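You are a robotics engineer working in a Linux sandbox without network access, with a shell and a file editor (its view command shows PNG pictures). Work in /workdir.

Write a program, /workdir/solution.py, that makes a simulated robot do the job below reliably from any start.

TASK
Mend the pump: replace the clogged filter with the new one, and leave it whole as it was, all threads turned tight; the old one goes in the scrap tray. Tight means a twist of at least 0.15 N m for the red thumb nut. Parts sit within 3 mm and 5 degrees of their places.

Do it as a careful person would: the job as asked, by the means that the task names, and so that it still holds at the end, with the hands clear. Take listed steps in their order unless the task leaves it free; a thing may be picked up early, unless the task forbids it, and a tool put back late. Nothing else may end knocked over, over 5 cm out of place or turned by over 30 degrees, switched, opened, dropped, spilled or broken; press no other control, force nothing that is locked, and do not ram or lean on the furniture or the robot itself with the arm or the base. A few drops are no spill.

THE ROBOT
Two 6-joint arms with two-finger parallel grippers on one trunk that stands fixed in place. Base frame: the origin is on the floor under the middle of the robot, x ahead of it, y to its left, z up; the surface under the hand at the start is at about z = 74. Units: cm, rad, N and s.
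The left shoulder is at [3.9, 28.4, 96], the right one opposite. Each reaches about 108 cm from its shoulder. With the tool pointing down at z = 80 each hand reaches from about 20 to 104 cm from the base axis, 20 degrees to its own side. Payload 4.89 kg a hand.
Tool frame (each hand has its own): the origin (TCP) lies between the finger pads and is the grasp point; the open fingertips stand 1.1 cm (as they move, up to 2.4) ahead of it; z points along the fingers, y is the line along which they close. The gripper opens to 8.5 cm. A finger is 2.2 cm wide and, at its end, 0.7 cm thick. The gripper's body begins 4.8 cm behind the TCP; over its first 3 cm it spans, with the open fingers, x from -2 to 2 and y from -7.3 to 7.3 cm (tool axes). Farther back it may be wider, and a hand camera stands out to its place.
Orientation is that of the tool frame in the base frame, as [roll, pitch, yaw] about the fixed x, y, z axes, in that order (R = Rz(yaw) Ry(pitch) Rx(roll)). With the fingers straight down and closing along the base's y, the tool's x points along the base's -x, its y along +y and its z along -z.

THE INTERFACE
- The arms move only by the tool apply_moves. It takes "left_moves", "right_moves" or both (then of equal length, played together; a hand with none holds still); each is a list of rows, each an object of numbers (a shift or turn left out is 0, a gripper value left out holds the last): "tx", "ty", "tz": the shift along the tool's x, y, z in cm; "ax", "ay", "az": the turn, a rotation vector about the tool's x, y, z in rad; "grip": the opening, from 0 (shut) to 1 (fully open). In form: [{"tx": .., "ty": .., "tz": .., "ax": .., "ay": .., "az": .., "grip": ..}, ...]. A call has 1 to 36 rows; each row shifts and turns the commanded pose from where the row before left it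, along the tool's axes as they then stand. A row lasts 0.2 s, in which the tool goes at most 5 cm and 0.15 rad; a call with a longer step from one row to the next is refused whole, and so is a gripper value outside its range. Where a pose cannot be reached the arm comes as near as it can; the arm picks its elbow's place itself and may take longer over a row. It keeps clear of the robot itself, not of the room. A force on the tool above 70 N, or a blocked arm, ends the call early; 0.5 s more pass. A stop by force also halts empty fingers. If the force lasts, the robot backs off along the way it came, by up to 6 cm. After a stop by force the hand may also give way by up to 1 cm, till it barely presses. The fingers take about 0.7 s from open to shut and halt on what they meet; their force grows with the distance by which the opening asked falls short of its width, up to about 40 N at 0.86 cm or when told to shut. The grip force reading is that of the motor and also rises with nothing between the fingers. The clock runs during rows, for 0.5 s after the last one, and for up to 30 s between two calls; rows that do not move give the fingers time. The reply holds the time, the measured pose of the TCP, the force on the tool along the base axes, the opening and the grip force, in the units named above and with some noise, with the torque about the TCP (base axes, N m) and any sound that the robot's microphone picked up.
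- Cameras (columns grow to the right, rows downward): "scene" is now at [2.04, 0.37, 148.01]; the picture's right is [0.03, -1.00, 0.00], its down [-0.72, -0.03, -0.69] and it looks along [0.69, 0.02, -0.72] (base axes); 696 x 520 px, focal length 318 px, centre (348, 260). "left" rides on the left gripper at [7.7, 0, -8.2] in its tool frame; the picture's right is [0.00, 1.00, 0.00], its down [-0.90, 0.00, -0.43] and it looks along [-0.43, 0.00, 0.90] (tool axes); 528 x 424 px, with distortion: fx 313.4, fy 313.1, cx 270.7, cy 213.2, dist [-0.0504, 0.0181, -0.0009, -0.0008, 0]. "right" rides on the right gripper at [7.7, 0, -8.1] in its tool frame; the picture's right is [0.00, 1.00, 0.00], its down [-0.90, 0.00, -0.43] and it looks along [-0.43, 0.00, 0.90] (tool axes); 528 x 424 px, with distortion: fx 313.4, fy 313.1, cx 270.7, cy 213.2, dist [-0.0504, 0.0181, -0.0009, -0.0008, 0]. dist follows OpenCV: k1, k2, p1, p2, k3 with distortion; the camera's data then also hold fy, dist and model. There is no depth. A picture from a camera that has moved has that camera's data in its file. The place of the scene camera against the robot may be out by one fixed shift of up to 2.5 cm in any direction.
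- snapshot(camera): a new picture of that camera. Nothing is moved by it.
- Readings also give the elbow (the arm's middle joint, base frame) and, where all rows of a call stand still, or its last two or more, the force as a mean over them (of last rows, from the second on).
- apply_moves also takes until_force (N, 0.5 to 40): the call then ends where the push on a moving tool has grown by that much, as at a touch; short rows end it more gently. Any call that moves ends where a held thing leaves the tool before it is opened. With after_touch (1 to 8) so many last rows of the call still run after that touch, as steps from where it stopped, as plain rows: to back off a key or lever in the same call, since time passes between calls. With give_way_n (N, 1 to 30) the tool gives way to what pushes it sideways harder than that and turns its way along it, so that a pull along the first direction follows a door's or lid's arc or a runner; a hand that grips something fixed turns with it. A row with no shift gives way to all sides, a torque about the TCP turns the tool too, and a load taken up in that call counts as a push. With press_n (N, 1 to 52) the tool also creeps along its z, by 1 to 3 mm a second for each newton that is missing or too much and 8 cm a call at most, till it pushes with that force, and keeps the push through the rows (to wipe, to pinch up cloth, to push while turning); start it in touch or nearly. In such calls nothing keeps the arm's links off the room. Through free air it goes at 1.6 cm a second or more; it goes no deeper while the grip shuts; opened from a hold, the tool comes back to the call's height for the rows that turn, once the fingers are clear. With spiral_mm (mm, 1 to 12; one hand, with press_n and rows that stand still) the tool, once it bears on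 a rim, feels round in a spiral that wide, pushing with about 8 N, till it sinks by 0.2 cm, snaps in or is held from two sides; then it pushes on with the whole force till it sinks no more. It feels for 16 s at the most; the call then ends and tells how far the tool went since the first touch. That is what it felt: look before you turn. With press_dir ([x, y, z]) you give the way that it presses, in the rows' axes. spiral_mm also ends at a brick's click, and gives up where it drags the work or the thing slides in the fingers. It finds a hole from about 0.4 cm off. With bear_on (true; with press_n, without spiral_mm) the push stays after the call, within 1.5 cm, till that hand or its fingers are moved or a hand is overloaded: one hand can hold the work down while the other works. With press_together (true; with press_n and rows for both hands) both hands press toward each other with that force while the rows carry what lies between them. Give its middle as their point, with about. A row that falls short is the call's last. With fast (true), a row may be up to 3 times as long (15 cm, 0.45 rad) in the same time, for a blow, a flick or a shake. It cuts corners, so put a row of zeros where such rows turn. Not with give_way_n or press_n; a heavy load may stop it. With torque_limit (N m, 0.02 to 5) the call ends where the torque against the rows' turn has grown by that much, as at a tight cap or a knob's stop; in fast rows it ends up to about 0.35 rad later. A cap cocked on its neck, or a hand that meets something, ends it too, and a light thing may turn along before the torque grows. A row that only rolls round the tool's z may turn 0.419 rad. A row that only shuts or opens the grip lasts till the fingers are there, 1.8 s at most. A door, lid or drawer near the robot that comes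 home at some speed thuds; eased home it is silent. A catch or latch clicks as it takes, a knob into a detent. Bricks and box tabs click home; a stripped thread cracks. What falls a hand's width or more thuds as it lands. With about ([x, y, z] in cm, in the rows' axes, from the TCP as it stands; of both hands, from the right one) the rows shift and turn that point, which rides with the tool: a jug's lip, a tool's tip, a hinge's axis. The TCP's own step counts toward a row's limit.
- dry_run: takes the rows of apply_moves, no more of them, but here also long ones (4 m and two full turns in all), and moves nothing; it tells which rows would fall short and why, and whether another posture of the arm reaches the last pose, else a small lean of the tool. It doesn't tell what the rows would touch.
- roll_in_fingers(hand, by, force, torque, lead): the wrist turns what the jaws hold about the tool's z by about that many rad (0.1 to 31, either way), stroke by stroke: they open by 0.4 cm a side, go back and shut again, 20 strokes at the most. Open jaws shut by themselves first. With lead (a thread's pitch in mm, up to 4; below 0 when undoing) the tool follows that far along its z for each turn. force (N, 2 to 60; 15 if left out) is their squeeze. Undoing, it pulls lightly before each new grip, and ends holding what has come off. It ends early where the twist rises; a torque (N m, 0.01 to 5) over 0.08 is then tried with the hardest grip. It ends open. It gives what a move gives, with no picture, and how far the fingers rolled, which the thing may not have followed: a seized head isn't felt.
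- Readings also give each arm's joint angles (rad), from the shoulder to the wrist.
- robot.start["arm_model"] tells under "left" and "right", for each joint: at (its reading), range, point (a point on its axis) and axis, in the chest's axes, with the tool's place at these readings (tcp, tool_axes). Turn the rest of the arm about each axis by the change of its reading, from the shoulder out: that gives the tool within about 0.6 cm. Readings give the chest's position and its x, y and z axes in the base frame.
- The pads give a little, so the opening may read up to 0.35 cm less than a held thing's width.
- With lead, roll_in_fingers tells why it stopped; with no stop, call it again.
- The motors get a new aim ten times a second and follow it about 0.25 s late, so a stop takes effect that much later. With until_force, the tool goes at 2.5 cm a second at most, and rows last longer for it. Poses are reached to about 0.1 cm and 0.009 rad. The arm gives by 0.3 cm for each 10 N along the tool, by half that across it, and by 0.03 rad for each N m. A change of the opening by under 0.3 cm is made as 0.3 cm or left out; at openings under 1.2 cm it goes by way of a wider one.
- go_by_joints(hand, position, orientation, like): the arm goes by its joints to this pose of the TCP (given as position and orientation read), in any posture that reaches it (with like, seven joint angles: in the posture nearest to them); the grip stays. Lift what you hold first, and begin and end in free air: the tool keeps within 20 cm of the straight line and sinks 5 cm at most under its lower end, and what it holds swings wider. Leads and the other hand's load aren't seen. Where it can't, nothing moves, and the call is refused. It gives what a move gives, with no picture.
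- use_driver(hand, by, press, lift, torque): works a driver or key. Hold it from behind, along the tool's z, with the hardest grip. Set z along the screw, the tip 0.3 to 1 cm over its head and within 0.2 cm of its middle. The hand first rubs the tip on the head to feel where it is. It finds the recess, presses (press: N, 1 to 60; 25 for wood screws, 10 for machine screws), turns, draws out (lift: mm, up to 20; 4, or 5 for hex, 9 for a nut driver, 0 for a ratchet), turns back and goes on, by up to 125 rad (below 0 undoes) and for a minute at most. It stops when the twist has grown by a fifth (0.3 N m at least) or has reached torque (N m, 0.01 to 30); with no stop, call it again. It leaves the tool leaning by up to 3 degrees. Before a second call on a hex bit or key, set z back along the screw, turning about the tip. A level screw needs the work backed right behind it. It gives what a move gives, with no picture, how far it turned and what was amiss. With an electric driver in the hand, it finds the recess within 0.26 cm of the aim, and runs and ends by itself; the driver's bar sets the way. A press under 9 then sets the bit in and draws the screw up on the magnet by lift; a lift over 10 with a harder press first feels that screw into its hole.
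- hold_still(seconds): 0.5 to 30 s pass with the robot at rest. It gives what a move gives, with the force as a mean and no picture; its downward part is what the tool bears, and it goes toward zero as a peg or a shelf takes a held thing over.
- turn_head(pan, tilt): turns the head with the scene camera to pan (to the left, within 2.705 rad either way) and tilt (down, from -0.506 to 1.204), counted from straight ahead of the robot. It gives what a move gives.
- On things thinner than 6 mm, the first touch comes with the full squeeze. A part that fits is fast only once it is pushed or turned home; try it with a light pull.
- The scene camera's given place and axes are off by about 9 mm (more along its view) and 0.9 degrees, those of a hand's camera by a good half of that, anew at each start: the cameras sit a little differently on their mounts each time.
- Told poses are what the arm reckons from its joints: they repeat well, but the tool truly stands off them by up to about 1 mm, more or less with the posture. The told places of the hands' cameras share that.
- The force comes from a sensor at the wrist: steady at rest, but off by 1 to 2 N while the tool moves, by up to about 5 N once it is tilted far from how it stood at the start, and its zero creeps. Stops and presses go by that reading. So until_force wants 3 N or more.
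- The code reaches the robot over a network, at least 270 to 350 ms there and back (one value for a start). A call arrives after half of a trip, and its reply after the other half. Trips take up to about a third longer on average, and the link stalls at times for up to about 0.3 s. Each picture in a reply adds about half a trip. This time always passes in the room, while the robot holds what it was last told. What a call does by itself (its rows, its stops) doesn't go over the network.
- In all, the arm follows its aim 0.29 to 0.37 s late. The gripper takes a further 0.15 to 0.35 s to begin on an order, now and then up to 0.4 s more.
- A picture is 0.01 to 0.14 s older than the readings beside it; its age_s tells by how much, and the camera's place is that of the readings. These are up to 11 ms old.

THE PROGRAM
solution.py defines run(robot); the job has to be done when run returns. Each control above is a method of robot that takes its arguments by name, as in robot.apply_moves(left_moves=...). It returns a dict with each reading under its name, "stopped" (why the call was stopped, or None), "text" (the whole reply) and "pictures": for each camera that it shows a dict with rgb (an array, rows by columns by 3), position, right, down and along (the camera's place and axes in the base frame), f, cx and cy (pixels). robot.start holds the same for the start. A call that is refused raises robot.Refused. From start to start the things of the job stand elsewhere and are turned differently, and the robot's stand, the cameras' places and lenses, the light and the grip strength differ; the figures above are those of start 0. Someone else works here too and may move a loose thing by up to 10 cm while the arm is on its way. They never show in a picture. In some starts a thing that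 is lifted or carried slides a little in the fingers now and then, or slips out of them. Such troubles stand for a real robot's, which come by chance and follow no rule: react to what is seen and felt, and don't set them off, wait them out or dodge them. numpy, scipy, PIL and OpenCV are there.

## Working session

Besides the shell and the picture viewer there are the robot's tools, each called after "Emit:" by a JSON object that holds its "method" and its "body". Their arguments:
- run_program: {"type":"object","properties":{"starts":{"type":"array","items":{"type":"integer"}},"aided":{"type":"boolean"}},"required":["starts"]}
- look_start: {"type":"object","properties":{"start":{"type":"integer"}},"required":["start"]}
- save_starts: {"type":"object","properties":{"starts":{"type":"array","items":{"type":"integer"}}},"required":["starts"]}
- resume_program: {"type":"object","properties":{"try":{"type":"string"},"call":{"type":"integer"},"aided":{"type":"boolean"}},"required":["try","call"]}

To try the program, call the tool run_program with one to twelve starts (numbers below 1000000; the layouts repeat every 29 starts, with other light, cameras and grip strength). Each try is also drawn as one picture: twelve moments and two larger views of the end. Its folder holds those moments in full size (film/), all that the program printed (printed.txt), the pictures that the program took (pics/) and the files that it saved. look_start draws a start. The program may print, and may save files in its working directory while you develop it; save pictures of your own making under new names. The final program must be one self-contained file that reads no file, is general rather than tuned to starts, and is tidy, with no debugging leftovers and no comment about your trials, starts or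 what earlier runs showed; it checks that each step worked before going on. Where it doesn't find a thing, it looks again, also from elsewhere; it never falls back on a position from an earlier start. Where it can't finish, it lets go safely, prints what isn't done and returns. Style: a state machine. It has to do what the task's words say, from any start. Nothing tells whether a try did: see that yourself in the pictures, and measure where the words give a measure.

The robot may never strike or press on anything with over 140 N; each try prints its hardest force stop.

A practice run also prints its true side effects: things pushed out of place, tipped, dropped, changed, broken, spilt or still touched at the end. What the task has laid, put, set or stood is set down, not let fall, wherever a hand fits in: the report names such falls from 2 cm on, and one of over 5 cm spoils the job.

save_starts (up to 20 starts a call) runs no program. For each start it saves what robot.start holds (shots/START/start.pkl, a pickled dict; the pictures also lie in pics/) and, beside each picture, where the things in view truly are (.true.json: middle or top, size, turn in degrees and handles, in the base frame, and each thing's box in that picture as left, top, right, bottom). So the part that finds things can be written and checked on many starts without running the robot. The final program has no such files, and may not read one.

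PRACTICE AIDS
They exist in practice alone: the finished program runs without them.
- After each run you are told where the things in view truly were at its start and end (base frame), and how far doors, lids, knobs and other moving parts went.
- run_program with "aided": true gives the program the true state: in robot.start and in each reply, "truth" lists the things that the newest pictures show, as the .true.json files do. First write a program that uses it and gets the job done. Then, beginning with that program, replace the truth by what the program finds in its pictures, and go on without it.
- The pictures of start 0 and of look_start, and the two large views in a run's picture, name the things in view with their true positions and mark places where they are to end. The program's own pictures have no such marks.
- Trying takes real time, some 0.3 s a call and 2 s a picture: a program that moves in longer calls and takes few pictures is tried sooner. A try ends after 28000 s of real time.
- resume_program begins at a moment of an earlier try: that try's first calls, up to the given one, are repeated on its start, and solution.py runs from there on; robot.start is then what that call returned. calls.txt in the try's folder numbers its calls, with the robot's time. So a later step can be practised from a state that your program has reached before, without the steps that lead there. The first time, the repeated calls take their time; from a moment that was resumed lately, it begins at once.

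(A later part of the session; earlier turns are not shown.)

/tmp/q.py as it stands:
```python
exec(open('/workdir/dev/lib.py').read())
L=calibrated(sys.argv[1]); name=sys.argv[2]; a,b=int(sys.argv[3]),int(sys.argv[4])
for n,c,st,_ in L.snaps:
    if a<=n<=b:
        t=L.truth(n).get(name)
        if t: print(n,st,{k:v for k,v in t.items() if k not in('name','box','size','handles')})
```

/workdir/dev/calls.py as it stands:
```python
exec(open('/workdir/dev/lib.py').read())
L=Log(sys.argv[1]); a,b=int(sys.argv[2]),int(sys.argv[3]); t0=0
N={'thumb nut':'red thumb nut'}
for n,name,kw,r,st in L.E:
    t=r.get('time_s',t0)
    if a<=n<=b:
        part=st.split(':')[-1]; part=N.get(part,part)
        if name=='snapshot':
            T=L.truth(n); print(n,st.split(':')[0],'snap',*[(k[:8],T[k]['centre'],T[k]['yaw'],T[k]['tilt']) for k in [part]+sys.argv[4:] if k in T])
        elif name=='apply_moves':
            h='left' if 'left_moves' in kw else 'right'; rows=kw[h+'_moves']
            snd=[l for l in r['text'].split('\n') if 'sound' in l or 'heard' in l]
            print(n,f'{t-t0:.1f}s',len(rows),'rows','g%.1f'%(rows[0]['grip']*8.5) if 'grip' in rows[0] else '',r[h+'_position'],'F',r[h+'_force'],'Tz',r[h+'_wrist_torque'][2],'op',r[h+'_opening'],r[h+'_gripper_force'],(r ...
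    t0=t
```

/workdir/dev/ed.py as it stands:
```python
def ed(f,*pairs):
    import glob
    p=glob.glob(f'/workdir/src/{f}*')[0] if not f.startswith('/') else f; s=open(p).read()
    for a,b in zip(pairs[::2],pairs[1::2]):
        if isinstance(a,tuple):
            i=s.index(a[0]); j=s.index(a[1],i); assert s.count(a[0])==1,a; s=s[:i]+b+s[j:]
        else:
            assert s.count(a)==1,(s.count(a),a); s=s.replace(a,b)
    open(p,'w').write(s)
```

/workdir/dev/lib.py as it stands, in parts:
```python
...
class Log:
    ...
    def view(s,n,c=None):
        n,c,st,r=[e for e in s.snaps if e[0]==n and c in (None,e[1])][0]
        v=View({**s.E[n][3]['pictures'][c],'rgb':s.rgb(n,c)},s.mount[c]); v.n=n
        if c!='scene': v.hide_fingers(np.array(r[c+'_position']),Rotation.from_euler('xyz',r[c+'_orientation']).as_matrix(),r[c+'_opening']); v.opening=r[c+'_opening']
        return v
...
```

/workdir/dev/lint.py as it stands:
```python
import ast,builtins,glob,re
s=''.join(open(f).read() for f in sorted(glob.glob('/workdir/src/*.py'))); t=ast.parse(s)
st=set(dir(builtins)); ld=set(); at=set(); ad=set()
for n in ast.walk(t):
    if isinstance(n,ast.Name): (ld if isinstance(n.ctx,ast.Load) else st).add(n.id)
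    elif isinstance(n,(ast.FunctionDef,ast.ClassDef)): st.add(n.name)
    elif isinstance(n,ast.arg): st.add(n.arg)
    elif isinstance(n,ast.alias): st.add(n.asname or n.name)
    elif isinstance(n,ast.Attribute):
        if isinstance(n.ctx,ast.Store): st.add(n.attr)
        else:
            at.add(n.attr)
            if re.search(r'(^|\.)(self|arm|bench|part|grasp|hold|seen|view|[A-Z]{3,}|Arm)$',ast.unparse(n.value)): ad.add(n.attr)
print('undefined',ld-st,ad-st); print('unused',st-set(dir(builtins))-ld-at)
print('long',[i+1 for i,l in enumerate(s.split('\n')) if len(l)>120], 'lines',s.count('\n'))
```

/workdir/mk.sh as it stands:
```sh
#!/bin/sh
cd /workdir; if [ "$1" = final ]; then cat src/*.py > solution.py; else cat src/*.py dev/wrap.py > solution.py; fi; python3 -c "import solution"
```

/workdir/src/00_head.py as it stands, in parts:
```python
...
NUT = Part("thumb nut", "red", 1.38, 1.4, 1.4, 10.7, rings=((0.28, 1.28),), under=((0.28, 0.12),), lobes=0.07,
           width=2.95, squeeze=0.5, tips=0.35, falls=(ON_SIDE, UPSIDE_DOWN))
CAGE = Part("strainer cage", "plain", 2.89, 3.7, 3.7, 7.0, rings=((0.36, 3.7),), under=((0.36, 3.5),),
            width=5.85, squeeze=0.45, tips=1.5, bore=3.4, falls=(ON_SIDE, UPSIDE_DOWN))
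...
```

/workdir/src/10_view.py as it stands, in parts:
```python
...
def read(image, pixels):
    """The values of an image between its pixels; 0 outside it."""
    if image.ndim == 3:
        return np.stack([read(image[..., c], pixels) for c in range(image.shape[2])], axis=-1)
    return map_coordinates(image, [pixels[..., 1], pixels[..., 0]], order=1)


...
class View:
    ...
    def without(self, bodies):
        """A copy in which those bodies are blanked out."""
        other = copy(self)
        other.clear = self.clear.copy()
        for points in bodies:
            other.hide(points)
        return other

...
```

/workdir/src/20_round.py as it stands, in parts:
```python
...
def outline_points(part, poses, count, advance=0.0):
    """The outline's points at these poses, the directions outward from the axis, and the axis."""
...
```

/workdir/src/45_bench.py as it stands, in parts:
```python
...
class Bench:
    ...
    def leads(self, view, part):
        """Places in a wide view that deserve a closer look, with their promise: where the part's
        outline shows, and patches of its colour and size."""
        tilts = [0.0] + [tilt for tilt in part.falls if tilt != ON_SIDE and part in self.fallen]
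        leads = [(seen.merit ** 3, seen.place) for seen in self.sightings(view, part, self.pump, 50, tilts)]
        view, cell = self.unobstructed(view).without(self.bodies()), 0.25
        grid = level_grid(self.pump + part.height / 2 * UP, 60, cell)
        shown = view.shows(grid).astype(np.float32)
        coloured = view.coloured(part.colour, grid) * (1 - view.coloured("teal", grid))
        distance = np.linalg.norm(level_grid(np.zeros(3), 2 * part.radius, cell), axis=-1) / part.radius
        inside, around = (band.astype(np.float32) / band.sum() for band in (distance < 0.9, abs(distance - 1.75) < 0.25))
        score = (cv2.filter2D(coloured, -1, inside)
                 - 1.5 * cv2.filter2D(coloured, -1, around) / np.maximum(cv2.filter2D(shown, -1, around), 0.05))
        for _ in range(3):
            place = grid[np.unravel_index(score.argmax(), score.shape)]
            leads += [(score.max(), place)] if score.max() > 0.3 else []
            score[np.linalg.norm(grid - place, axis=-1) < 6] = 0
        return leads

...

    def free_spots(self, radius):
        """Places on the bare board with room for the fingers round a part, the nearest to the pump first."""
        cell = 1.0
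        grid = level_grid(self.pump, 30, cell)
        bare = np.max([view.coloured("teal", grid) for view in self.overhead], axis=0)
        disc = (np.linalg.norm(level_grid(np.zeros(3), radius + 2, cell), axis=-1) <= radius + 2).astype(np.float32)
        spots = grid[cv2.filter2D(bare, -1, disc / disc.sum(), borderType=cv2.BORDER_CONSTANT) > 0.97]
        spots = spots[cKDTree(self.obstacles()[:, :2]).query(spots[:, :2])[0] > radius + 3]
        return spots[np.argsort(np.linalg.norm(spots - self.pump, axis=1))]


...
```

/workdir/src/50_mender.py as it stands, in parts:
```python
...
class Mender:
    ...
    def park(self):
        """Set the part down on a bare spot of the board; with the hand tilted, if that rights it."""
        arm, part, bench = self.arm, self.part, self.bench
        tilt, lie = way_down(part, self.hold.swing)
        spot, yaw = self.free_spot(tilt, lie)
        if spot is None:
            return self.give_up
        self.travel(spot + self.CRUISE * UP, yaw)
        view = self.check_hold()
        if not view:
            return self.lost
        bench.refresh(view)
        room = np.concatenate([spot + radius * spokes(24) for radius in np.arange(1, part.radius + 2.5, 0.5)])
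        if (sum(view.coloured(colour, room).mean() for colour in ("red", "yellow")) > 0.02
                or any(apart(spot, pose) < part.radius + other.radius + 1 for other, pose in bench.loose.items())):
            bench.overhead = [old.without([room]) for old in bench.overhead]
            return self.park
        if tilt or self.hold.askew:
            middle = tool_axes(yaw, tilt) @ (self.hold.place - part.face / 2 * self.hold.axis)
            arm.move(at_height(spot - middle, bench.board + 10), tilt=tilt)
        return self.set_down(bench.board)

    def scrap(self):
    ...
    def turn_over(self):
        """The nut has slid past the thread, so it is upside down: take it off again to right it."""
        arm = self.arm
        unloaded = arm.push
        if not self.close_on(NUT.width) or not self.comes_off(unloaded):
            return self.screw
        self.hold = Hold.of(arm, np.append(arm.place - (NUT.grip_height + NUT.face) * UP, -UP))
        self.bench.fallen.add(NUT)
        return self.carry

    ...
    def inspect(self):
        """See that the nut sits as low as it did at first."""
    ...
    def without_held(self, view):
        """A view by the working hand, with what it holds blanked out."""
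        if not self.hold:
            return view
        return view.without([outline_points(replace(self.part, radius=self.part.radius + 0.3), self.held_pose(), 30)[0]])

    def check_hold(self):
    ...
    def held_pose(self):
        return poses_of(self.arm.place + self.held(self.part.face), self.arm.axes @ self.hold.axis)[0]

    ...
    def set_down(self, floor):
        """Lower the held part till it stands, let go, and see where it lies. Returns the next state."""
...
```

```bash
cd /workdir && python3 dev/calls.py 025_start35 297 310; python3 /tmp/q.py 025_start35 'red thumb nut' 290 316; cat > /tmp/p.py <<'E'
exec(open('/workdir/dev/lib.py').read())
import inspect
print(inspect.getsource(Log) if False else open('/workdir/dev/lib.py').read())
E
cat dev/lib.py
```

```text
297 2.1s 6 rows  [79.54, 2.03, 88.57] F [0.1, 0.3, 0.0] Tz 0.02 op 2.92 17.9 
298 4.7s 19 rows  [79.53, 2.03, 88.54] F [0.0, 0.0, 0.0] Tz 0.02 op 2.92 17.5 
299 1.8s 1 rows g4.4 [79.53, 2.03, 88.53] F [0.0, -0.4, 0.5] Tz 0.03 op 4.49 0.0 
300 3.9s 15 rows  [79.53, 2.05, 88.54] F [-0.6, 0.1, -0.4] Tz 0.0 op 4.49 0.1 
301 start_nut snap ('red thum', [79.6, 2.0, 86.3], 101.0, 180)
302 1.7s 1 rows  [79.58, 2.01, 88.34] F [-0.5, 0.1, 0.4] Tz 0.01 op 4.49 0.0 
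303 1.5s 1 rows g2.5 [79.57, 2.01, 88.34] F [-0.3, 0.1, 0.2] Tz 0.01 op 3.0 20.0 
304 1.5s 3 rows  [79.56, 2.01, 88.72] F [0.0, 0.2, -0.7] Tz 0.01 op 3.0 19.5 
305 1.3s 2 rows  [79.56, 2.02, 88.71] F [0.2, 0.2, -0.9] Tz 0.01 op 3.0 20.3 
306 1.7s 4 rows  [79.56, 2.01, 91.83] F [-0.1, 0.2, -1.0] Tz 0.0 op 3.0 19.5 
307 carry snap ('red thum', [79.6, 2.0, 89.8], 101.0, 180)
308 6.0s 7 rows  [74.55, 13.03, 91.8] F [-0.3, 0.1, -0.2] Tz 0.02 op 3.0 19.5 
309 park snap ('red thum', [74.5, 13.0, 89.7], 14.0, 163)
310 4.0s 13 rows  [75.51, 14.68, 84.9] F [2.5, 1.6, -0.3] Tz -0.01 op 3.0 20.1 
291 carry:thumb nut {'centre': [82.5, 11.0, 89.9], 'yaw': -162.0, 'tilt': 180, 'foot_top_z': [89.2, 90.6]}
293 thread:thumb nut {'centre': [79.6, 2.0, 89.9], 'yaw': 8.0, 'tilt': 180, 'foot_top_z': [89.2, 90.6]}
301 start_nut:thumb nut {'centre': [79.6, 2.0, 86.3], 'yaw': 101.0, 'tilt': 180, 'foot_top_z': [85.6, 87.0]}
307 carry:thumb nut {'centre': [79.6, 2.0, 89.8], 'yaw': 101.0, 'tilt': 180, 'foot_top_z': [89.1, 90.5]}
309 park:thumb nut {'centre': [74.5, 13.0, 89.7], 'yaw': 14.0, 'tilt': 163, 'foot_top_z': [88.5, 91.0]}
316 carry:thumb nut {'centre': [75.5, 14.6, 89.8], 'yaw': 13.0, 'tilt': 163, 'foot_top_z': [88.5, 91.1]}
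import re,glob,json,pickle,sys,os,time
exec(''.join(open(f).read() for f in sorted(glob.glob('/workdir/src/*.py'))))
np.set_printoptions(suppress=True,precision=3,linewidth=200)
def pic(path):
    c=json.load(open(path[:-4]+'.json')); c['rgb']=cv2.imread(path)[:,:,::-1]; return c
def pk(path):
    r=pickle.load(open(path,'rb')); return list(r['pictures'].values())[0], {t['name']:t for t in r.get('truth',[]) if 'centre' in t}
def shot(s):
    d=pickle.load(open(f'/workdir/shots/{s}/start.pkl','rb')); T={}
    for c in ('scene','left','right'):
        for t in json.load(open(f'/workdir/shots/{s}/pics/000_{c}.true.json'))['things']:
            if 'centre' in t: T[t['name']]=t
    return d,T
def save(ims,cols,name='a'):
    h=max(i.shape[0] for i in ims); w=max(i.shape[1] for i in ims); rows=-(-len(ims)//cols)
    M=np.zeros((rows*h,cols*w,3),np.uint8)
    for k,im in enumerate(ims): M[k//cols*h:k//cols*h+im.shape[0],k%cols*w:k%cols*w+im.shape[1]]=np.clip(im,0,255)
    cv2.imwrite(f'/workdir/v/{name}.png',M[:,:,::-1])
def oldviews(s):
    m=np.zeros(6); V=[]
    for i in range(6):
        r=pickle.load(open(f'/workdir/runs/010_start{s}/v{i}.pkl','rb')); v=View(list(r['pictures'].values())[0],m); v.hide_fingers(*r['pose'],8.5); V.append(v)
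    T={}
    for i in range(6): T.update(pk(f'/workdir/runs/010_start{s}/v{i}.pkl')[1])
    return V,T
def draw(v,part,fit,size=300):
    c=v.project(fit.place); r=part.radius/v.pixel_size(fit.place)*1.45; k=size/2/r
    A=np.array([[k,0,size/2-k*c[0]],[0,k,size/2-k*c[1]]])
    im=cv2.warpAffine(v.rgb+(1-v.clear[...,None])*np.float32([0,0,50]),A,(size,size),flags=cv2.INTER_CUBIC)
    for p in v.project(outline_points(part,fit.pose,60)[0]): cv2.circle(im,tuple(np.round(A@[*p,1]).astype(int)),1,(255,0,255),-1)
    for p in fit.edge[fit.good]: cv2.circle(im,tuple(np.round(A@[*p,1]).astype(int)),1,(0,255,0),-1)
    return im

def resid(v,part,f):
    e=((f.edge-v.project(outline_points(part,f.pose,FINE)[0]))*f.across).sum(1)*v.pixel_size(f.place); o=outline(part,FINE); out=''
    key=o[1]*10+o[2]
    for k in sorted(set(key),reverse=True):
        m=(key==k)&f.good; out+=f' [{m.sum()} {e[m].mean() if m.any() else 0:.3f}]'
    return out
def startviews(d):
    V={c:View(p,np.zeros(6)) for c,p in d['pictures'].items()}
    for h in ('left','right'): V[h].hide_fingers(np.array(d[h+'_position']),Rotation.from_euler('xyz',d[h+'_orientation']).as_matrix(),8.5)
    return V
def leaf_err(L,T):
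    if L is None or 'pump leaflet' not in T: return None if L is None else ('?',L.origin,np.degrees(np.arctan2(L.axes[1,0],L.axes[0,0])).round())
    t=T['pump leaflet']; c=L.origin+L.axes@[-9.65,0,13.1]
    return (c-t['centre']).round(1), round((np.degrees(np.arctan2(L.axes[1,0],L.axes[0,0]))+90-t['yaw']+180)%360-180,1), round(np.degrees(np.arccos(L.axes[2,2])),1)
class Log:
    """entries: n,name,kw,reply,state ; views by n"""
    def __init__(s,d):
        s.d=d=d if d.startswith('/') else glob.glob(f'/workdir/runs/{d}')[0]; s.E=[]; f=open(d+'/log.pkl','rb')
        while True:
            try: s.E.append(pickle.load(f))
            except Exception: break
        s.mount={c:np.zeros(6) for c in ('scene','left','right')}; s.T={}; s.snaps=[]; last=None
        for n,name,kw,r,st in s.E:
            for t in r.get('truth') or []:
                if 'centre' in t: s.T.setdefault(t['name'],t)
            if 'left_position' in r: last=r
            for c in r['pictures']: s.snaps.append((n,c,st,last))
    def truth(s,n): return {t['name']:t for t in s.E[n][3].get('truth') or [] if 'centre' in t}
    def rgb(s,n,c): return cv2.imread(sorted(glob.glob(f'{s.d}/pics/*_{c}.png'),key=lambda f:int(os.path.basename(f).split('_')[0]))[[e[0] for e in s.snaps if e[1]==c].index(n)])[:,:,::-1]
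    def view(s,n,c=None):
        n,c,st,r=[e for e in s.snaps if e[0]==n and c in (None,e[1])][0]
        v=View({**s.E[n][3]['pictures'][c],'rgb':s.rgb(n,c)},s.mount[c]); v.n=n
        if c!='scene': v.hide_fingers(np.array(r[c+'_position']),Rotation.from_euler('xyz',r[c+'_orientation']).as_matrix(),r[c+'_opening']); v.opening=r[c+'_opening']
        return v
    def hand(s): return [s.view(n,c) for n,c,_,_ in s.snaps if n and c!='scene']
    def scene(s): return [s.view(n,c) for n,c,_,_ in s.snaps if c=='scene']
class End(Exception): pass
class Fake:
    class Refused(Exception): pass
    def __init__(s,L,upto=10**9): s.L,s.n,s.upto=L,0,min(upto,len(L.E)-1); s.start=s.reply()
    def reply(s):
        r=dict(s.L.E[s.n][3]); r['pictures']={c:{**p,'rgb':s.L.rgb(s.n,c)} for c,p in r['pictures'].items()}; return r
    def __getattr__(s,name):
        def call(**kw):
            if s.n>=s.upto or s.L.E[s.n+1][1]!=name: raise End(s.n)
            s.n+=1; return s.reply()
        return call
def replay(L,upto=10**9):
    m=Mender(Fake(L,upto))
    try: m.run()
    except End as e:
        if e.args[0]<min(upto,len(L.E)-1): print('diverged at',e)
    for a in m.arms: L.mount[a.side][:]=a.mount_error
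    return m
def calibrated(d):
    L=Log(d)
    for k,v in pickle.load(open(L.d+'/mounts.pkl','rb')).items(): L.mount[k][:]=v
    return L
class _Board:
    def __init__(s,c): s.c=c
    def coloured(s,col,g): d=abs(g-s.c); return ((d[...,0]<13.5)&(d[...,1]<28)).astype(np.float32)
def synthetic(s):
    d,T=shot(s); R=type('R',(),{'start':d}); m=Mender(R); b=m.bench
    p=next((T[k] for k in ('strainer cage','red thumb nut','pump board','intake plate') if k in T)); b.pump=at_height(p['centre'],74.9); b.overhead=[_Board(b.pump)]
    if 'scrap tray' in T: b.tray=Tray(at_height(T['scrap tray']['centre'],75.3),0.0)
    for q in glob.glob(f'/workdir/runs/01[13]_start{s}'): T={**Log(q).T,**T}
    if 'pump leaflet' in T: t=T['pump leaflet']; y=np.radians(t['yaw']-90); o=np.array(t['centre'][:2])+9.65*np.array([np.cos(y),np.sin(y)]); b.leaflet=Leaflet([*o,y,0,0],74)
    if 'new filter' in T: b.loose[NEW]=poses_of(np.array(T['new filter']['centre'])+1.1*UP,UP)[0]
    mid=b.pump+0.5*(b.pump-b.tray.floor) if b.tray else b.pump; m.main=m.arm=max(m.arms,key=lambda a:a.slack(mid))
    return m,T
```

```bash
cd /workdir && cp -r src dev/src_v4 && cat > /tmp/e.py <<'E'
exec(open('dev/ed.py').read())
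ed('50',
'''            bench.overhead = [old.without([room]) for old in bench.overhead]
            return self.park
''','''            bench.rule_out(room)
            return self.park
''',
'''        return self.set_down(bench.board)
''','''        state = self.set_down(bench.board)
        if self.hold:
            bench.rule_out(room)
        return state
''',
'''        """The nut has slid past the thread, so it is upside down: take it off again to right it."""''',
'''        """The nut has slid past the thread, so it is upside down: take it off again to right it.
        The cage may cling to it, and is therefore seated anew."""''',
'''        self.bench.fallen.add(NUT)
        return self.carry''','''        self.bench.fallen |= {NUT, CAGE}
        return self.carry''',
'''        return view.without([outline_points(replace(self.part, radius=self.part.radius + 0.3), self.held_pose(), 30)[0]])
''','''        wider = replace(self.part, radius=self.part.radius + 0.3)
        return view.without([outline_points(wider, self.held_pose(), 30)[0]])
''')
ed('45',
'''    def free_spots(self, radius):''','''    def rule_out(self, points):
        """No longer take the board at those points for bare."""
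        self.overhead = [view.without([points]) for view in self.overhead]

    def free_spots(self, radius):''',
'''        inside, around = (band.astype(np.float32) / band.sum() for band in (distance < 0.9, abs(distance - 1.75) < 0.25))
''','''        inside, around = (np.float32(band / band.sum()) for band in (distance < 0.9, abs(distance - 1.75) < 0.25))
''')
E
python3 /tmp/e.py; python3 dev/lint.py; cat src/10_view.py src/30_room.py
```

```text
undefined set() set()
unused {'__init__', '_'}
long [265] lines 1778
# ---------------------------------------------------------------- pictures

def read(image, pixels):
    """The values of an image between its pixels; 0 outside it."""
    if image.ndim == 3:
        return np.stack([read(image[..., c], pixels) for c in range(image.shape[2])], axis=-1)
    return map_coordinates(image, [pixels[..., 1], pixels[..., 0]], order=1)


def hued(colours):
    """Colours with their brightness played down: shadows and highlights change little else."""
    return 1.55 * colours - 1.1 * colours.mean(axis=-1, keepdims=True)


class View:
    """A picture with its camera. mount_error (a turn and a shift, in the camera's axes) is shared
    by all pictures of one camera, so that a calibration holds for the earlier ones too."""

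    def __init__(self, picture, mount_error):
        self.rgb = np.asarray(picture["rgb"], np.float32)
        self.focal = np.array([picture["f"], picture.get("fy", picture["f"])], float)
        self.centre = np.array([picture["cx"], picture["cy"]], float)
        self.dist = np.array(picture.get("dist", np.zeros(5)), float)
        self.told_place = np.array(picture["position"], float)
        axes = np.column_stack([picture[key] for key in ("right", "down", "along")])
        self.told_axes = Rotation.from_matrix(axes).as_matrix()
        self.mount_error = mount_error
        self.tool = None
        self.clear = np.ones(self.rgb.shape[:2], np.float32)
        self.masks = {}

    @cached_property
    def edges(self):
        """The colour gradient's three products, for each pixel."""
        shades = cv2.GaussianBlur(hued(np.log(self.rgb + 30)), (0, 0), 1.0)
        across, down = (cv2.Sobel(shades, -1, a, 1 - a) / 8 for a in (1, 0))
        return np.stack([(across * across).sum(2), (across * down).sum(2), (down * down).sum(2)], axis=-1)

    def hide_fingers(self, place, axes, opening):
        """Note the pose of the hand that took the picture and blank out its fingers."""
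        self.tool = (place, axes)
        for box in finger_boxes(opening):
            self.hide(place + np.array(list(product(*box.T))) @ axes.T)

    def hide(self, points):
        """Blank out a convex body, given by points on it."""
        ahead = points[(points - self.place) @ self.axes[:, 2] > 0.5]
        if len(ahead) > 2:
            cv2.fillConvexPoly(self.clear, cv2.convexHull(self.project(ahead).astype(np.int32)), 0.0)

    def without(self, bodies):
        """A copy in which those bodies are blanked out."""
        other = copy(self)
        other.clear = self.clear.copy()
        for points in bodies:
            other.hide(points)
        return other

    @property
    def place(self):
        return self.told_place + self.told_axes @ self.mount_error[3:]

    @property
    def axes(self):
        return self.told_axes @ turned(self.mount_error[:3])

    def project(self, points):
        """The pixels of points; those behind or far beside the camera land outside the picture."""
        local = (points - self.place) @ self.axes
        flat = local[..., :2] / np.maximum(local[..., 2:], 1e-3)
        x, y = np.moveaxis(np.clip(flat, -1.1, 1.1), -1, 0)
        k1, k2, p1, p2, k3 = self.dist
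        r2 = x * x + y * y
        bulge = r2 * (k1 + r2 * (k2 + r2 * k3))
        u = x * bulge + 2 * p1 * x * y + p2 * (r2 + 2 * x * x)
        v = y * bulge + 2 * p2 * x * y + p1 * (r2 + 2 * y * y)
        return (flat + np.stack([u, v], axis=-1)) * self.focal + self.centre

    def rays(self, pixels):
        flat = (np.reshape(pixels, (-1, 1, 2)) - self.centre) / self.focal
        flat = cv2.undistortPoints(flat, np.eye(3), self.dist)[:, 0]
        return np.column_stack([flat, np.ones(len(flat))]) @ self.axes.T

    def on_plane(self, pixels, point, normal=UP):
        """Where the rays of pixels meet a plane."""
        rays = self.rays(pixels)
        return self.place + rays * ((point - self.place) @ normal / (rays @ normal))[:, None]

    def pixel_size(self, point):
        return float(np.linalg.norm(point - self.place) / self.focal[0])

    def sample(self, image, points):
        return read(image, self.project(points))

    def shows(self, points):
        return self.sample(self.clear, points) > 0.99

    def mask(self, colour):
        """1 where the picture has that colour, else 0."""
        if not self.masks:
            hsv = cv2.cvtColor(cv2.GaussianBlur(self.rgb, (0, 0), 0.8) / 255, cv2.COLOR_RGB2HSV)
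            hue, value = hsv[..., 0], hsv[..., 2]
            vivid = hsv[..., 1] * value / (value + 0.08)
            self.masks.update({
                "red": ((hue < 15) | (hue > 315)) & (vivid > np.where(value > 0.7, 0.07, 0.14)),
                "brown": (hue > 12) & (hue < np.where(value > 0.6, 48, 80)) & (abs(vivid - 0.35) < 0.26) | (value < 0.1),
                "yellow": (hue > np.where(vivid > 0.55, 34, 42)) & (hue < 95) & (vivid > 0.12) & (value > 0.1),
                "teal": (hue > 140) & (hue < 204) & (vivid > 0.08),
                "blue": (hue > 204) & (hue < 250) & (vivid > 0.35),
                "plain": vivid < np.where(abs(hue - 180) < 35, 0.2, 0.34),
                "dark": value < 0.25,
                "vivid": vivid,
            })
        return self.masks[colour].astype(np.float32)

    def coloured(self, colour, points):
        """For each point, 1 if it is seen in that colour."""
        return self.sample(self.mask(colour) * self.clear, points)

    def share(self, colour, points):
        """What share of the points in view has that colour."""
        return self.coloured(colour, points).sum() / max(self.sample(self.clear, points).sum(), 1)


# ---------------------------------------------------------------- finding the tray and the leaflet

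@dataclass
class Tray:
    floor: np.ndarray     # the middle of its floor
    yaw: float

    def points(self):
        return square(self.floor, TRAY_SIDE / 2 - 0.2, self.yaw, (0.8, TRAY_RIM - TRAY_FLOOR))

    def holds(self, place, radius):
        return max(abs((place - self.floor) @ turned(self.yaw * UP))[:2]) < TRAY_SIDE / 2 - radius


def find_tray(views, middle, reach):
    """The red square within reach of middle, a place on the board, or None."""
    cell, half = 0.3, TRAY_SIDE / 2
    grid = level_grid(middle + 0.6 * TRAY_RIM * UP, reach + 2 * half, cell)
    shown = sum(view.shows(grid).astype(np.float32) for view in views)
    red = sum(view.coloured("red", grid) for view in views) / np.maximum(shown, 1)
    shown = np.minimum(shown, 1)
    best, best_score = None, 0.0
    for yaw in np.arange(0, np.pi / 2, np.pi / 30):
        out = abs(level_grid(np.zeros(3), 2 * half, cell) @ turned(yaw * UP)).max(axis=-1)
        inside, around = (band.astype(np.float32) / band.sum() for band in (out < half, abs(out - half - 1) < 0.8))
        red_in, shown_in, red_around = (cv2.filter2D(image, -1, kernel)
                                        for image, kernel in ((red, inside), (shown, inside), (red, around)))
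        score = (2 * red_in - shown_in - red_around) * (red_in > 0.4) * (red_in > 0.6 * shown_in) * (red_around < 0.3)
        score *= np.linalg.norm((grid - middle)[..., :2], axis=-1) < reach
        if score.max() > best_score:
            place = grid[np.unravel_index(score.argmax(), score.shape)]
            best, best_score = Tray(at_height(place, middle[2] + TRAY_FLOOR), yaw), score.max()
    return best


class Leaflet:
    """A sheet that leans back on a flat foot. In its own frame the origin is the middle of the
    sheet's lower edge, and x points the way that the sheet faces."""
    HALF_WIDTH, FOOT, TOP = 21.0, np.array([-19.3, 0.0, 0.0]), np.array([-15.1, 0.0, 26.4])

    def __init__(self, values, table):
        """values: x, y, the turn, and two small leans for when it has been stood on something."""
        self.axes = turned(values[2] * UP) @ turned([values[3], values[4], 0.0])
        self.origin = np.array([values[0], values[1], 0.0])
        self.origin[2] = table + 0.15 - self.panel(self.FOOT, [0, 1], [-1, 1])[:, 2].min()

    def panel(self, end, shares, sides):
        """Points of the sheet (end is TOP) or the foot (FOOT), at shares of its length and half width."""
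        local = np.outer(shares, end)[:, None] + np.outer(sides, [0.0, self.HALF_WIDTH, 0.0])
        return self.origin + local.reshape(-1, 3) @ self.axes.T

    def points(self):
        """The sheet, the foot and the ribs between them."""
        sides = np.linspace(-1, 1, 43)
        ribs = [self.panel(self.FOOT + share * (0.8 * self.TOP - self.FOOT), [0.6, 0.8, 1], [-0.6, 0.6])
                for share in np.linspace(0, 1, 12)]
        return np.concatenate([self.panel(self.TOP, np.linspace(0, 1, 31), sides),
                               self.panel(self.FOOT, np.linspace(0, 1, 20), sides), *ribs])


def leaflet_guesses(views, papers, pump, table):
    """For each way that it may face, where a leaflet turned toward the pump covers the most paper."""
    cell, shares = 1.5, (0.02, 0.15, 0.3, 0.5, 0.7, 0.95)
    grid = level_grid(at_height(pump, table), 75, cell)
    layers = [sum(view.sample(paper, grid + share * Leaflet.TOP[2] * UP) for view, paper in zip(views, papers))
              for share in shares]
    guesses = []
    for facing in spokes(72):
        yaw = np.arctan2(facing[1], facing[0])
        ahead, aside, _ = np.moveaxis(level_grid(np.zeros(3), 30, cell) @ turned(yaw * UP), -1, 0)

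        def along(layer, distance):
            band = (abs(aside) < Leaflet.HALF_WIDTH) & (abs(ahead - distance) < 1)
            return cv2.filter2D(layer, -1, band.astype(np.float32) / band.sum())

        score = sum(along(layer, share * Leaflet.TOP[0] - 0.5) for layer, share in zip(layers, shares))
        score += 3 * (along(layers[0], -1.5) - along(layers[0], 1.5))
        score[(np.linalg.norm((grid - pump)[..., :2], axis=-1) > 48) | ((pump - grid) @ facing < 4)] = -np.inf
        guesses.append((score.max(), *grid[np.unravel_index(score.argmax(), score.shape)][:2], yaw, 0.0, 0.0))
    peaks = [guess for k, guess in enumerate(guesses) if guess == max((guesses * 3)[k + 68:k + 77])]
    return [np.array(guess[1:]) for guess in sorted(peaks, reverse=True)[:4]]


def find_leaflet(views, pump, table):
    """The leaflet near the pump, found as the one large colourless thing on the table, or None."""
    knowns = [view.clear * (1 - view.mask("dark") * (view.tool is not None)) for view in views]
    papers = [np.clip((0.2 - view.mask("vivid")) / 0.15, -1, 1) * known * (1.0 if view.tool else 0.4)
              for view, known in zip(views, knowns)]
    scale = np.array([1, 1, 0.05, 0.04, 0.04])

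    def mismatch(scaled, gap):
        """Low where paper lies just inside the leaflet's edges and something else just outside."""
        leaflet, along, sides = Leaflet(scaled * scale, table), np.linspace(0.03, 0.97, 24), np.linspace(-1, 1, 40)
        lines = []
        for step in np.array([-1, -0.35, 1, 0.35]) * gap:
            ends = np.array([-1, 1]) * (1 + step / Leaflet.HALF_WIDTH)
            lines.append(np.concatenate([
                leaflet.panel(Leaflet.TOP, along, ends), leaflet.panel(Leaflet.FOOT, along[::2], ends),
                leaflet.panel(Leaflet.TOP, [0, 1], sides) + np.repeat([leaflet.axes[:, 0], UP], 40, axis=0) * step,
                leaflet.panel(Leaflet.FOOT, [1], sides[::2]) - leaflet.axes[:, 0] * step]))
        total = 6 * abs(scaled[3:]).sum()
        for view, paper, known in zip(views, papers, knowns):
            pixels = view.project(np.reshape(lines, (2, -1, 3)))
            inside, outside = read(paper, pixels)
            total += ((outside - inside) * read(known, pixels).min(axis=0)).sum()
        return total

    def refine(scaled, gaps):
        for gap in gaps:
            options = {"initial_simplex": scaled + np.eye(6, 5) * gap, "xatol": 0.1 * gap, "fatol": 1, "maxfev": 150}
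            scaled = minimize(mismatch, scaled, (gap,), method="Nelder-Mead", options=options).x
        return scaled

    rough = [refine(guess / scale, (3.0, 1.5)) for guess in leaflet_guesses(views, papers, pump, table)]
    best = refine(min(rough, key=lambda scaled: mismatch(scaled, 1.5)), (0.7, 0.3))
    return Leaflet(best * scale, table) if mismatch(best, 1.0) < -60 else None
```

```bash
cd /workdir && cat src/20_round.py
```

```text
# ---------------------------------------------------------------- finding round parts
# A part's pose is seven numbers: its place, its axis, and the turn of its lobes.

LEVEL, SHIFTED, SWUNG, FREE = (0, 1), (0, 1, 2), (0, 1, 3, 4), (0, 1, 2, 3, 4)
FINE = 150  # points on a rim in a fit


@dataclass
class Sighting:
    pose: np.ndarray
    support: float        # the share of the outline in view that lies on an edge
    detail: float         # the same for the rings alone
    in_view: float        # the share of the outline that is in view
    colour: float         # the share of the face that has the part's colour
    edge: np.ndarray      # for each point of the outline the edge's pixel,
    across: np.ndarray    # the direction across the edge
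    good: np.ndarray      # and whether the two agree

    @property
    def place(self):
        return self.pose[:3].copy()

    @property
    def axis(self):
        return unit(self.pose[3:6])

    @property
    def tilt(self):
        return float(np.arccos(self.axis[2]))

    @property
    def merit(self):
        return self.support + 0.3 * self.detail

    @property
    def sure(self):
        return self.support > 0.55 and self.in_view > 0.35 and self.colour > 0.55


def poses_of(places, axes):
    places, axes = np.broadcast_arrays(places, axes)
    return np.concatenate([places, axes, np.zeros_like(places[..., :1])], axis=-1).reshape(-1, 7)


@lru_cache(maxsize=None)
def outline(part, count):
    """Points on a part's circles: their angles, radii, heights, and the sides (1 or -1) that show them."""
    circles = [(count, part.radius, part.face, 1), (count, part.radius, 0.0, -1)]
    circles += [(count // 5, *ring, side) for side, rings in ((1, part.rings), (-1, part.under)) for ring in rings]
    return np.array([(2 * np.pi * i / n, *rest) for n, *rest in circles for i in range(n)]).T


def outline_points(part, poses, count, advance=0.0):
    """The outline's points at these poses, the directions outward from the axis, and the axis."""
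    angles, radii, heights, _ = outline(part, count)
    angles, poses = angles + advance, np.asarray(poses, float)[..., None, :]
    axis = unit(poses[..., 3:6])
    first = unit(np.cross([0.0, 0.8, 0.6], axis))
    outward = first * np.cos(angles)[:, None] + np.cross(axis, first) * np.sin(angles)[:, None]
    lobes = part.lobes * (radii == part.radius) * np.cos(10 * (angles - poses[..., 6]))
    reach = outward * (radii + lobes)[..., None]
    if any(part.squash):
        reach -= (reach @ unit(np.array(part.squash)))[..., None] * part.squash
    return poses[..., :3] + reach + axis * (heights - part.face)[:, None], outward, axis


def face_points(part, pose):
    rim = outline_points(part, pose, 30)[0][:30] - pose[:3]
    return pose[:3] + np.concatenate([rim * scale for scale in (0.55, 0.7, 0.85)])


def outline_pixels(view, part, poses, count):
    """The outline in the picture, the outward directions across it, which points can be seen, and
    which must: a rim between two faces of one colour need not show."""
    _, radii, heights, sides = outline(part, count)
    points, outward, axis = outline_points(part, poses, count)
    pixels, sight = view.project(points), unit(view.place - points)
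    along = unit(view.project(outline_points(part, poses, count, 0.01)[0]) - pixels + 1e-12)
    above, wall, rim = (sight * axis).sum(axis=-1), (sight * outward).sum(axis=-1) > 0, radii == part.radius
    sunk = np.where(sides > 0, part.face - heights, heights)
    end = above * sides > np.where(rim, 0.0, np.maximum(sunk / np.hypot(sunk, part.radius), 0.3))
    must = np.where(rim, end != wall, end)
    can = must | (rim & end & (part.face > 1))
    return pixels, along[..., ::-1] * [-1, 1] * np.sign(above)[..., None], can, must


def outline_scores(view, part, poses):
    """For each pose, how well the picture's edges follow the outline."""
    count, scores, edges = 45 if part.lobes else 30, [], view.edges * view.clear[..., None]
    for some in np.array_split(poses, len(poses) // 3000 + 1):
        pixels, across, can, _ = outline_pixels(view, part, some, count)
        xx, xy, yy = np.moveaxis(read(edges, pixels), -1, 0)
        u, v = np.moveaxis(across, -1, 0)
        crossing = xx * u * u + 2 * xy * u * v + yy * v * v
        edge = np.maximum(np.sqrt(abs(crossing)) - 2 * np.sqrt(abs(xx + yy - crossing)), 0)
        scores.append(np.average(edge / (edge + 0.06), axis=1, weights=can))
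    return np.concatenate(scores)


def nearest_edges(view, pixels, across, spread):
    """The edge next to each pixel, searched along across, whether there is one, and whether it is in view."""
    steps = np.arange(-5, 5.01, 0.25)
    lines = pixels[:, None] + across[:, None] * steps[:, None]
    colours = read(view.rgb, lines)
    change = gaussian_filter1d(colours, 2.5, axis=1, order=1, mode="nearest") * 4
    slope = np.linalg.norm(hued(change), axis=2)
    peaks = (slope[:, 1:-1] >= slope[:, :-2]) & (slope[:, 1:-1] > slope[:, 2:])
    best = np.argmax(peaks * np.sqrt(slope[:, 1:-1]) * np.exp(-0.5 * (steps[1:-1] / spread) ** 2), axis=1) + 1
    rows = np.arange(len(pixels))
    before, top, after = slope[rows, best - 1], slope[rows, best], slope[rows, best + 1]
    offset = steps[best] + 0.25 * np.clip(0.5 * (before - after) / (before - 2 * top + after - 1e-9), -0.5, 0.5)
    in_view = read(view.clear, lines[:, 14:27]).min(axis=1) > 0.99
    strong = np.linalg.norm(change[rows, best], axis=1) > 1.5 + 0.015 * colours[rows, best].mean(axis=1)
    return pixels + across * offset[:, None], in_view & strong & peaks[rows, best - 1], in_view


def fit_outline(view, part, pose, free=LEVEL):
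    """Settle a nearly right pose on the picture's edges, changing only the numbers named in free.
    Where the height is given, the rims may swell or shrink a little, as blur and glare make them."""
    rim = outline(part, FINE)[1] == part.radius
    swells, swell = rim * (2 not in free), 0.0
    pose, free = np.array(pose, float), list(free) + ([6] if part.lobes else [])

    def misfit(values):
        pose[free] = values[:-1]
        return ((view.project(outline_points(part, pose, FINE)[0]) - edge) * across).sum(axis=1) + values[-1] * swells

    for spread in (2.5, 1.5, 1.2):
        pixels, across, can, must = outline_pixels(view, part, pose, FINE)
        edge, found, in_view = nearest_edges(view, pixels + across * (swell * swells)[:, None], across, spread)
        found &= can
        start, scale = np.append(pose[free], swell), [0.05] * len(free) + [0.5]
        values = start + least_squares(lambda change: np.append(misfit(start + change) * found, change), 0 * start,
                                       loss="cauchy", f_scale=0.4, x_scale=scale, max_nfev=15).x
        swell = values[-1] = np.clip(values[-1], -1.5, 2.5)
        good = found & (abs(misfit(values)) < 1.0)
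    expected = must | good
    colour = view.share(part.colour, face_points(part, pose))
    support, detail = ((good & some).sum() / max((in_view & expected & some).sum(), 1) for some in (can, ~rim))
    return Sighting(pose, support, detail, in_view[expected].mean(), colour, edge, across, good)


def best_fits(view, part, poses, free, most=4):
    """Fits that start from the likeliest of many poses, the best first."""
    if part.lobes and free != SWUNG:
        poses = np.concatenate([poses + turn * np.eye(7)[6] for turn in np.arange(4) * np.pi / 20])
    scores, fits = outline_scores(view, part, poses), []
    floor = max(0.1, 0.6 * scores.max())
    while len(fits) < most and scores.max() > floor:
        best = poses[np.argmax(scores)]
        fits.append(fit_outline(view, part, best, free))
        scores[np.linalg.norm((poses - best)[:, :6] * [1, 1, 1, 3, 3, 3], axis=1) < 0.5] = 0
    merit = [fit.merit + outline_scores(view, part, fit.pose[None])[0] for fit in fits]
    return [fits[i] for i in np.argsort(merit)[::-1]]


def lying_fits(view, part, middle, reach, tilt=0.0, free=LEVEL):
    """Fits of the part within reach of middle and at its height, with its axis tilted by tilt."""
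    cell = float(np.clip((2.4 if tilt == ON_SIDE else 1.2) * view.pixel_size(middle), reach / 200, 0.25))
    grid = level_grid(middle, reach + part.radius, cell)
    distance = np.linalg.norm(level_grid(np.zeros(3), part.radius, cell), axis=-1) / part.radius
    ring = (distance < 0.1 if tilt == ON_SIDE else abs(distance - 0.68) < 0.22).astype(np.float32)
    coloured = cv2.filter2D(view.coloured(part.colour, grid), -1, ring / ring.sum())
    shown = cv2.filter2D(view.shows(grid).astype(np.float32), -1, ring / ring.sum())
    places = grid[(coloured > 0.5 * shown) & (shown > 0.3) & (np.linalg.norm(grid - middle, axis=-1) <= reach)]
    if not len(places):
        return []
    if tilt == ON_SIDE:
        fits = best_fits(view, part, poses_of(places[:, None], spokes(48)), SWUNG)
        return [right_way_round(view, fit) for fit in fits] if part is CAGE else fits
    return best_fits(view, part, poses_of(places, np.cos(tilt) * UP), free)


def hanging_fits(view, tip):
    """Fits of the cage hanging askew on the rod's tip, like a hat on a peg."""
    poses = [poses_of(tip + aside * spokes(60) + rise * UP, np.sin(tilt) * spokes(60) + np.cos(tilt) * UP)
             for tilt, aside, rise in product(np.arange(0.05, 0.8, 0.12), np.arange(0.5, 3.6, 0.2), (-0.1, 0.5, 1.2))]
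    return [fit for fit in best_fits(view, CAGE, np.concatenate(poses), FREE) if fit.merit > 1.05]


def right_way_round(view, fit):
    """The cage on its side has the same outline either way round, but its open end shows the slats within."""
    middle = fit.place - CAGE.face / 2 * fit.axis
    near = fit.axis * np.sign((view.place - middle) @ fit.axis)
    line = middle + CAGE.face / 2 * near + np.outer(np.linspace(-0.6, 0.6, 25) * CAGE.radius, np.cross(near, UP))
    striped = np.percentile(abs(np.diff(np.log(view.sample(view.rgb, line).mean(axis=1) + 30))), 75) > 0.12
    axis = -near if striped else near
    return replace(fit, pose=poses_of(middle + CAGE.face / 2 * axis, axis)[0])


def locate(view, part, middle, reach, free=LEVEL):
    """The part standing upright within reach of middle, or None."""
    return next((fit for fit in lying_fits(view, part, middle, reach, free=free) if fit.sure), None)


def find_nut(view, z):
    """Roughly where the nut sits on the whole pump: red on a plain disc, with the board round it."""
    count, _, stats, middles = cv2.connectedComponentsWithStats((view.mask("red") * view.clear).astype(np.uint8))
    best, best_score = None, 0.0
    for blob in range(1, count):
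        if view.rays(middles[blob])[0, 2] > -0.2:
            continue
        place = view.on_plane(middles[blob], z * UP)[0]
        depth = (place - view.place) @ view.axes[:, 2]
        area = stats[blob, cv2.CC_STAT_AREA] * (depth / view.focal[0]) ** 2
        if not (2.5 < area < 22 and 30 < np.hypot(*place[:2]) < 110):
            continue
        cage = view.coloured("plain", place - NUT.height * UP + 2.3 * spokes(24)).mean()
        body = max(view.coloured("blue", place - drop * UP + 2.7 * spokes(24)).mean() for drop in (6, 7.5, 9))
        board = view.coloured("teal", place - 12 * UP + 10 * spokes(24)).mean()
        if cage > 0.4 and board > 0.15 and cage + body + board > best_score:
            best, best_score = place, cage + body + board
    return best


def calibrate(views, place):
    """Fit a hand camera's mount error, and the middle of the cage's top, to views of the whole pump
    from several sides. Returns that place, or None if the views do not agree. How high the camera
    sits on an upright tool cannot be told in this way and is left as it is."""
    mount, place = views[0].mount_error, np.array(place, float)
    upward = UP @ views[0].told_axes
    height, spread = upward @ mount[3:], np.array([0.008] * 3 + [0.4] * 3 + [0.001])

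    def misfit(values):
        mount[:] = values[:6]
        errors = [np.append(mount, upward @ mount[3:] - height) / spread * 0.4] * 10
        for view, part, rise, fit in fits:
            points = outline_points(part, np.append(values[6:] + rise * UP, fit.pose[3:]), FINE)[0]
            error = ((view.project(points) - fit.edge) * fit.across).sum(axis=1)[fit.good]
            errors.append(error - 0.8 * error.mean())  # blur and glare swell an outline all round
        return np.concatenate(errors)

    for first in (True, False):
        fits = []
        for view in views:
            guess = find_nut(view, place[2] + 1.0) if first else place
            for part, rise in ((replace(CAGE, rings=(), face=0.0), 0.0), (NUT, NUT.face)):
                if guess is not None:
                    fit = locate(view, part, at_height(guess, place[2] + rise), 0.8 if first else 0.2, SHIFTED)
                    fits += [(view, part, rise, fit)] if fit else []
        if len({id(entry[0]) for entry in fits}) < max(2, len(views) - 2):
            return None
        result = least_squares(misfit, np.append(mount, place), loss="soft_l1", f_scale=0.5, x_scale="jac")
        errors, place = misfit(result.x), result.x[6:]
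    return place if np.median(abs(errors)) < 0.6 else None


def find_held(view, part):
    """The part between the fingers, where it can have slid along the pads or swung, or None."""
    place, axes = view.tool
    ahead = part.grip_height
    slides = np.array(list(product(np.arange(-0.9, 0.91, 0.1), (-0.08, 0.08), ahead + np.arange(-1.2, 1.21, 0.3),
                                   np.arange(-0.36, 0.37, 0.09))))
    normals = np.outer(np.sin(slides[:, 3]), axes[:, 0]) - np.outer(np.cos(slides[:, 3]), axes[:, 2])
    for fit in best_fits(view, part, poses_of(place + slides[:, :3] @ axes.T, normals), FREE):
        x, y, z = (fit.place - place) @ axes
        if fit.sure and abs(x) < 1.5 and abs(y) < 0.6 and abs(z - ahead) < 1.8:
            return fit
    return None
```

```bash
cd /workdir && cat > /tmp/e.py <<'E'
exec(open('dev/ed.py').read())
ed('10',
'''                "brown": (hue > 12) & (hue < np.where(value > 0.6, 48, 80)) & (abs(vivid - 0.35) < 0.26) | (value < 0.1),
''','''                "brown": ((hue > 12) & (hue < np.where(value > 0.6, 48, 80)) & (abs(vivid - 0.35) < 0.26)
                          | (value < 0.1)),
''')
E
python3 /tmp/e.py; python3 dev/lint.py; ./mk.sh final; cp solution.py dev/final_v1.py; tail -5 solution.py
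```

```text
undefined set() set()
unused {'__init__', '_'}
long [] lines 1779
        return rise


def run(robot):
    Mender(robot).run()
```

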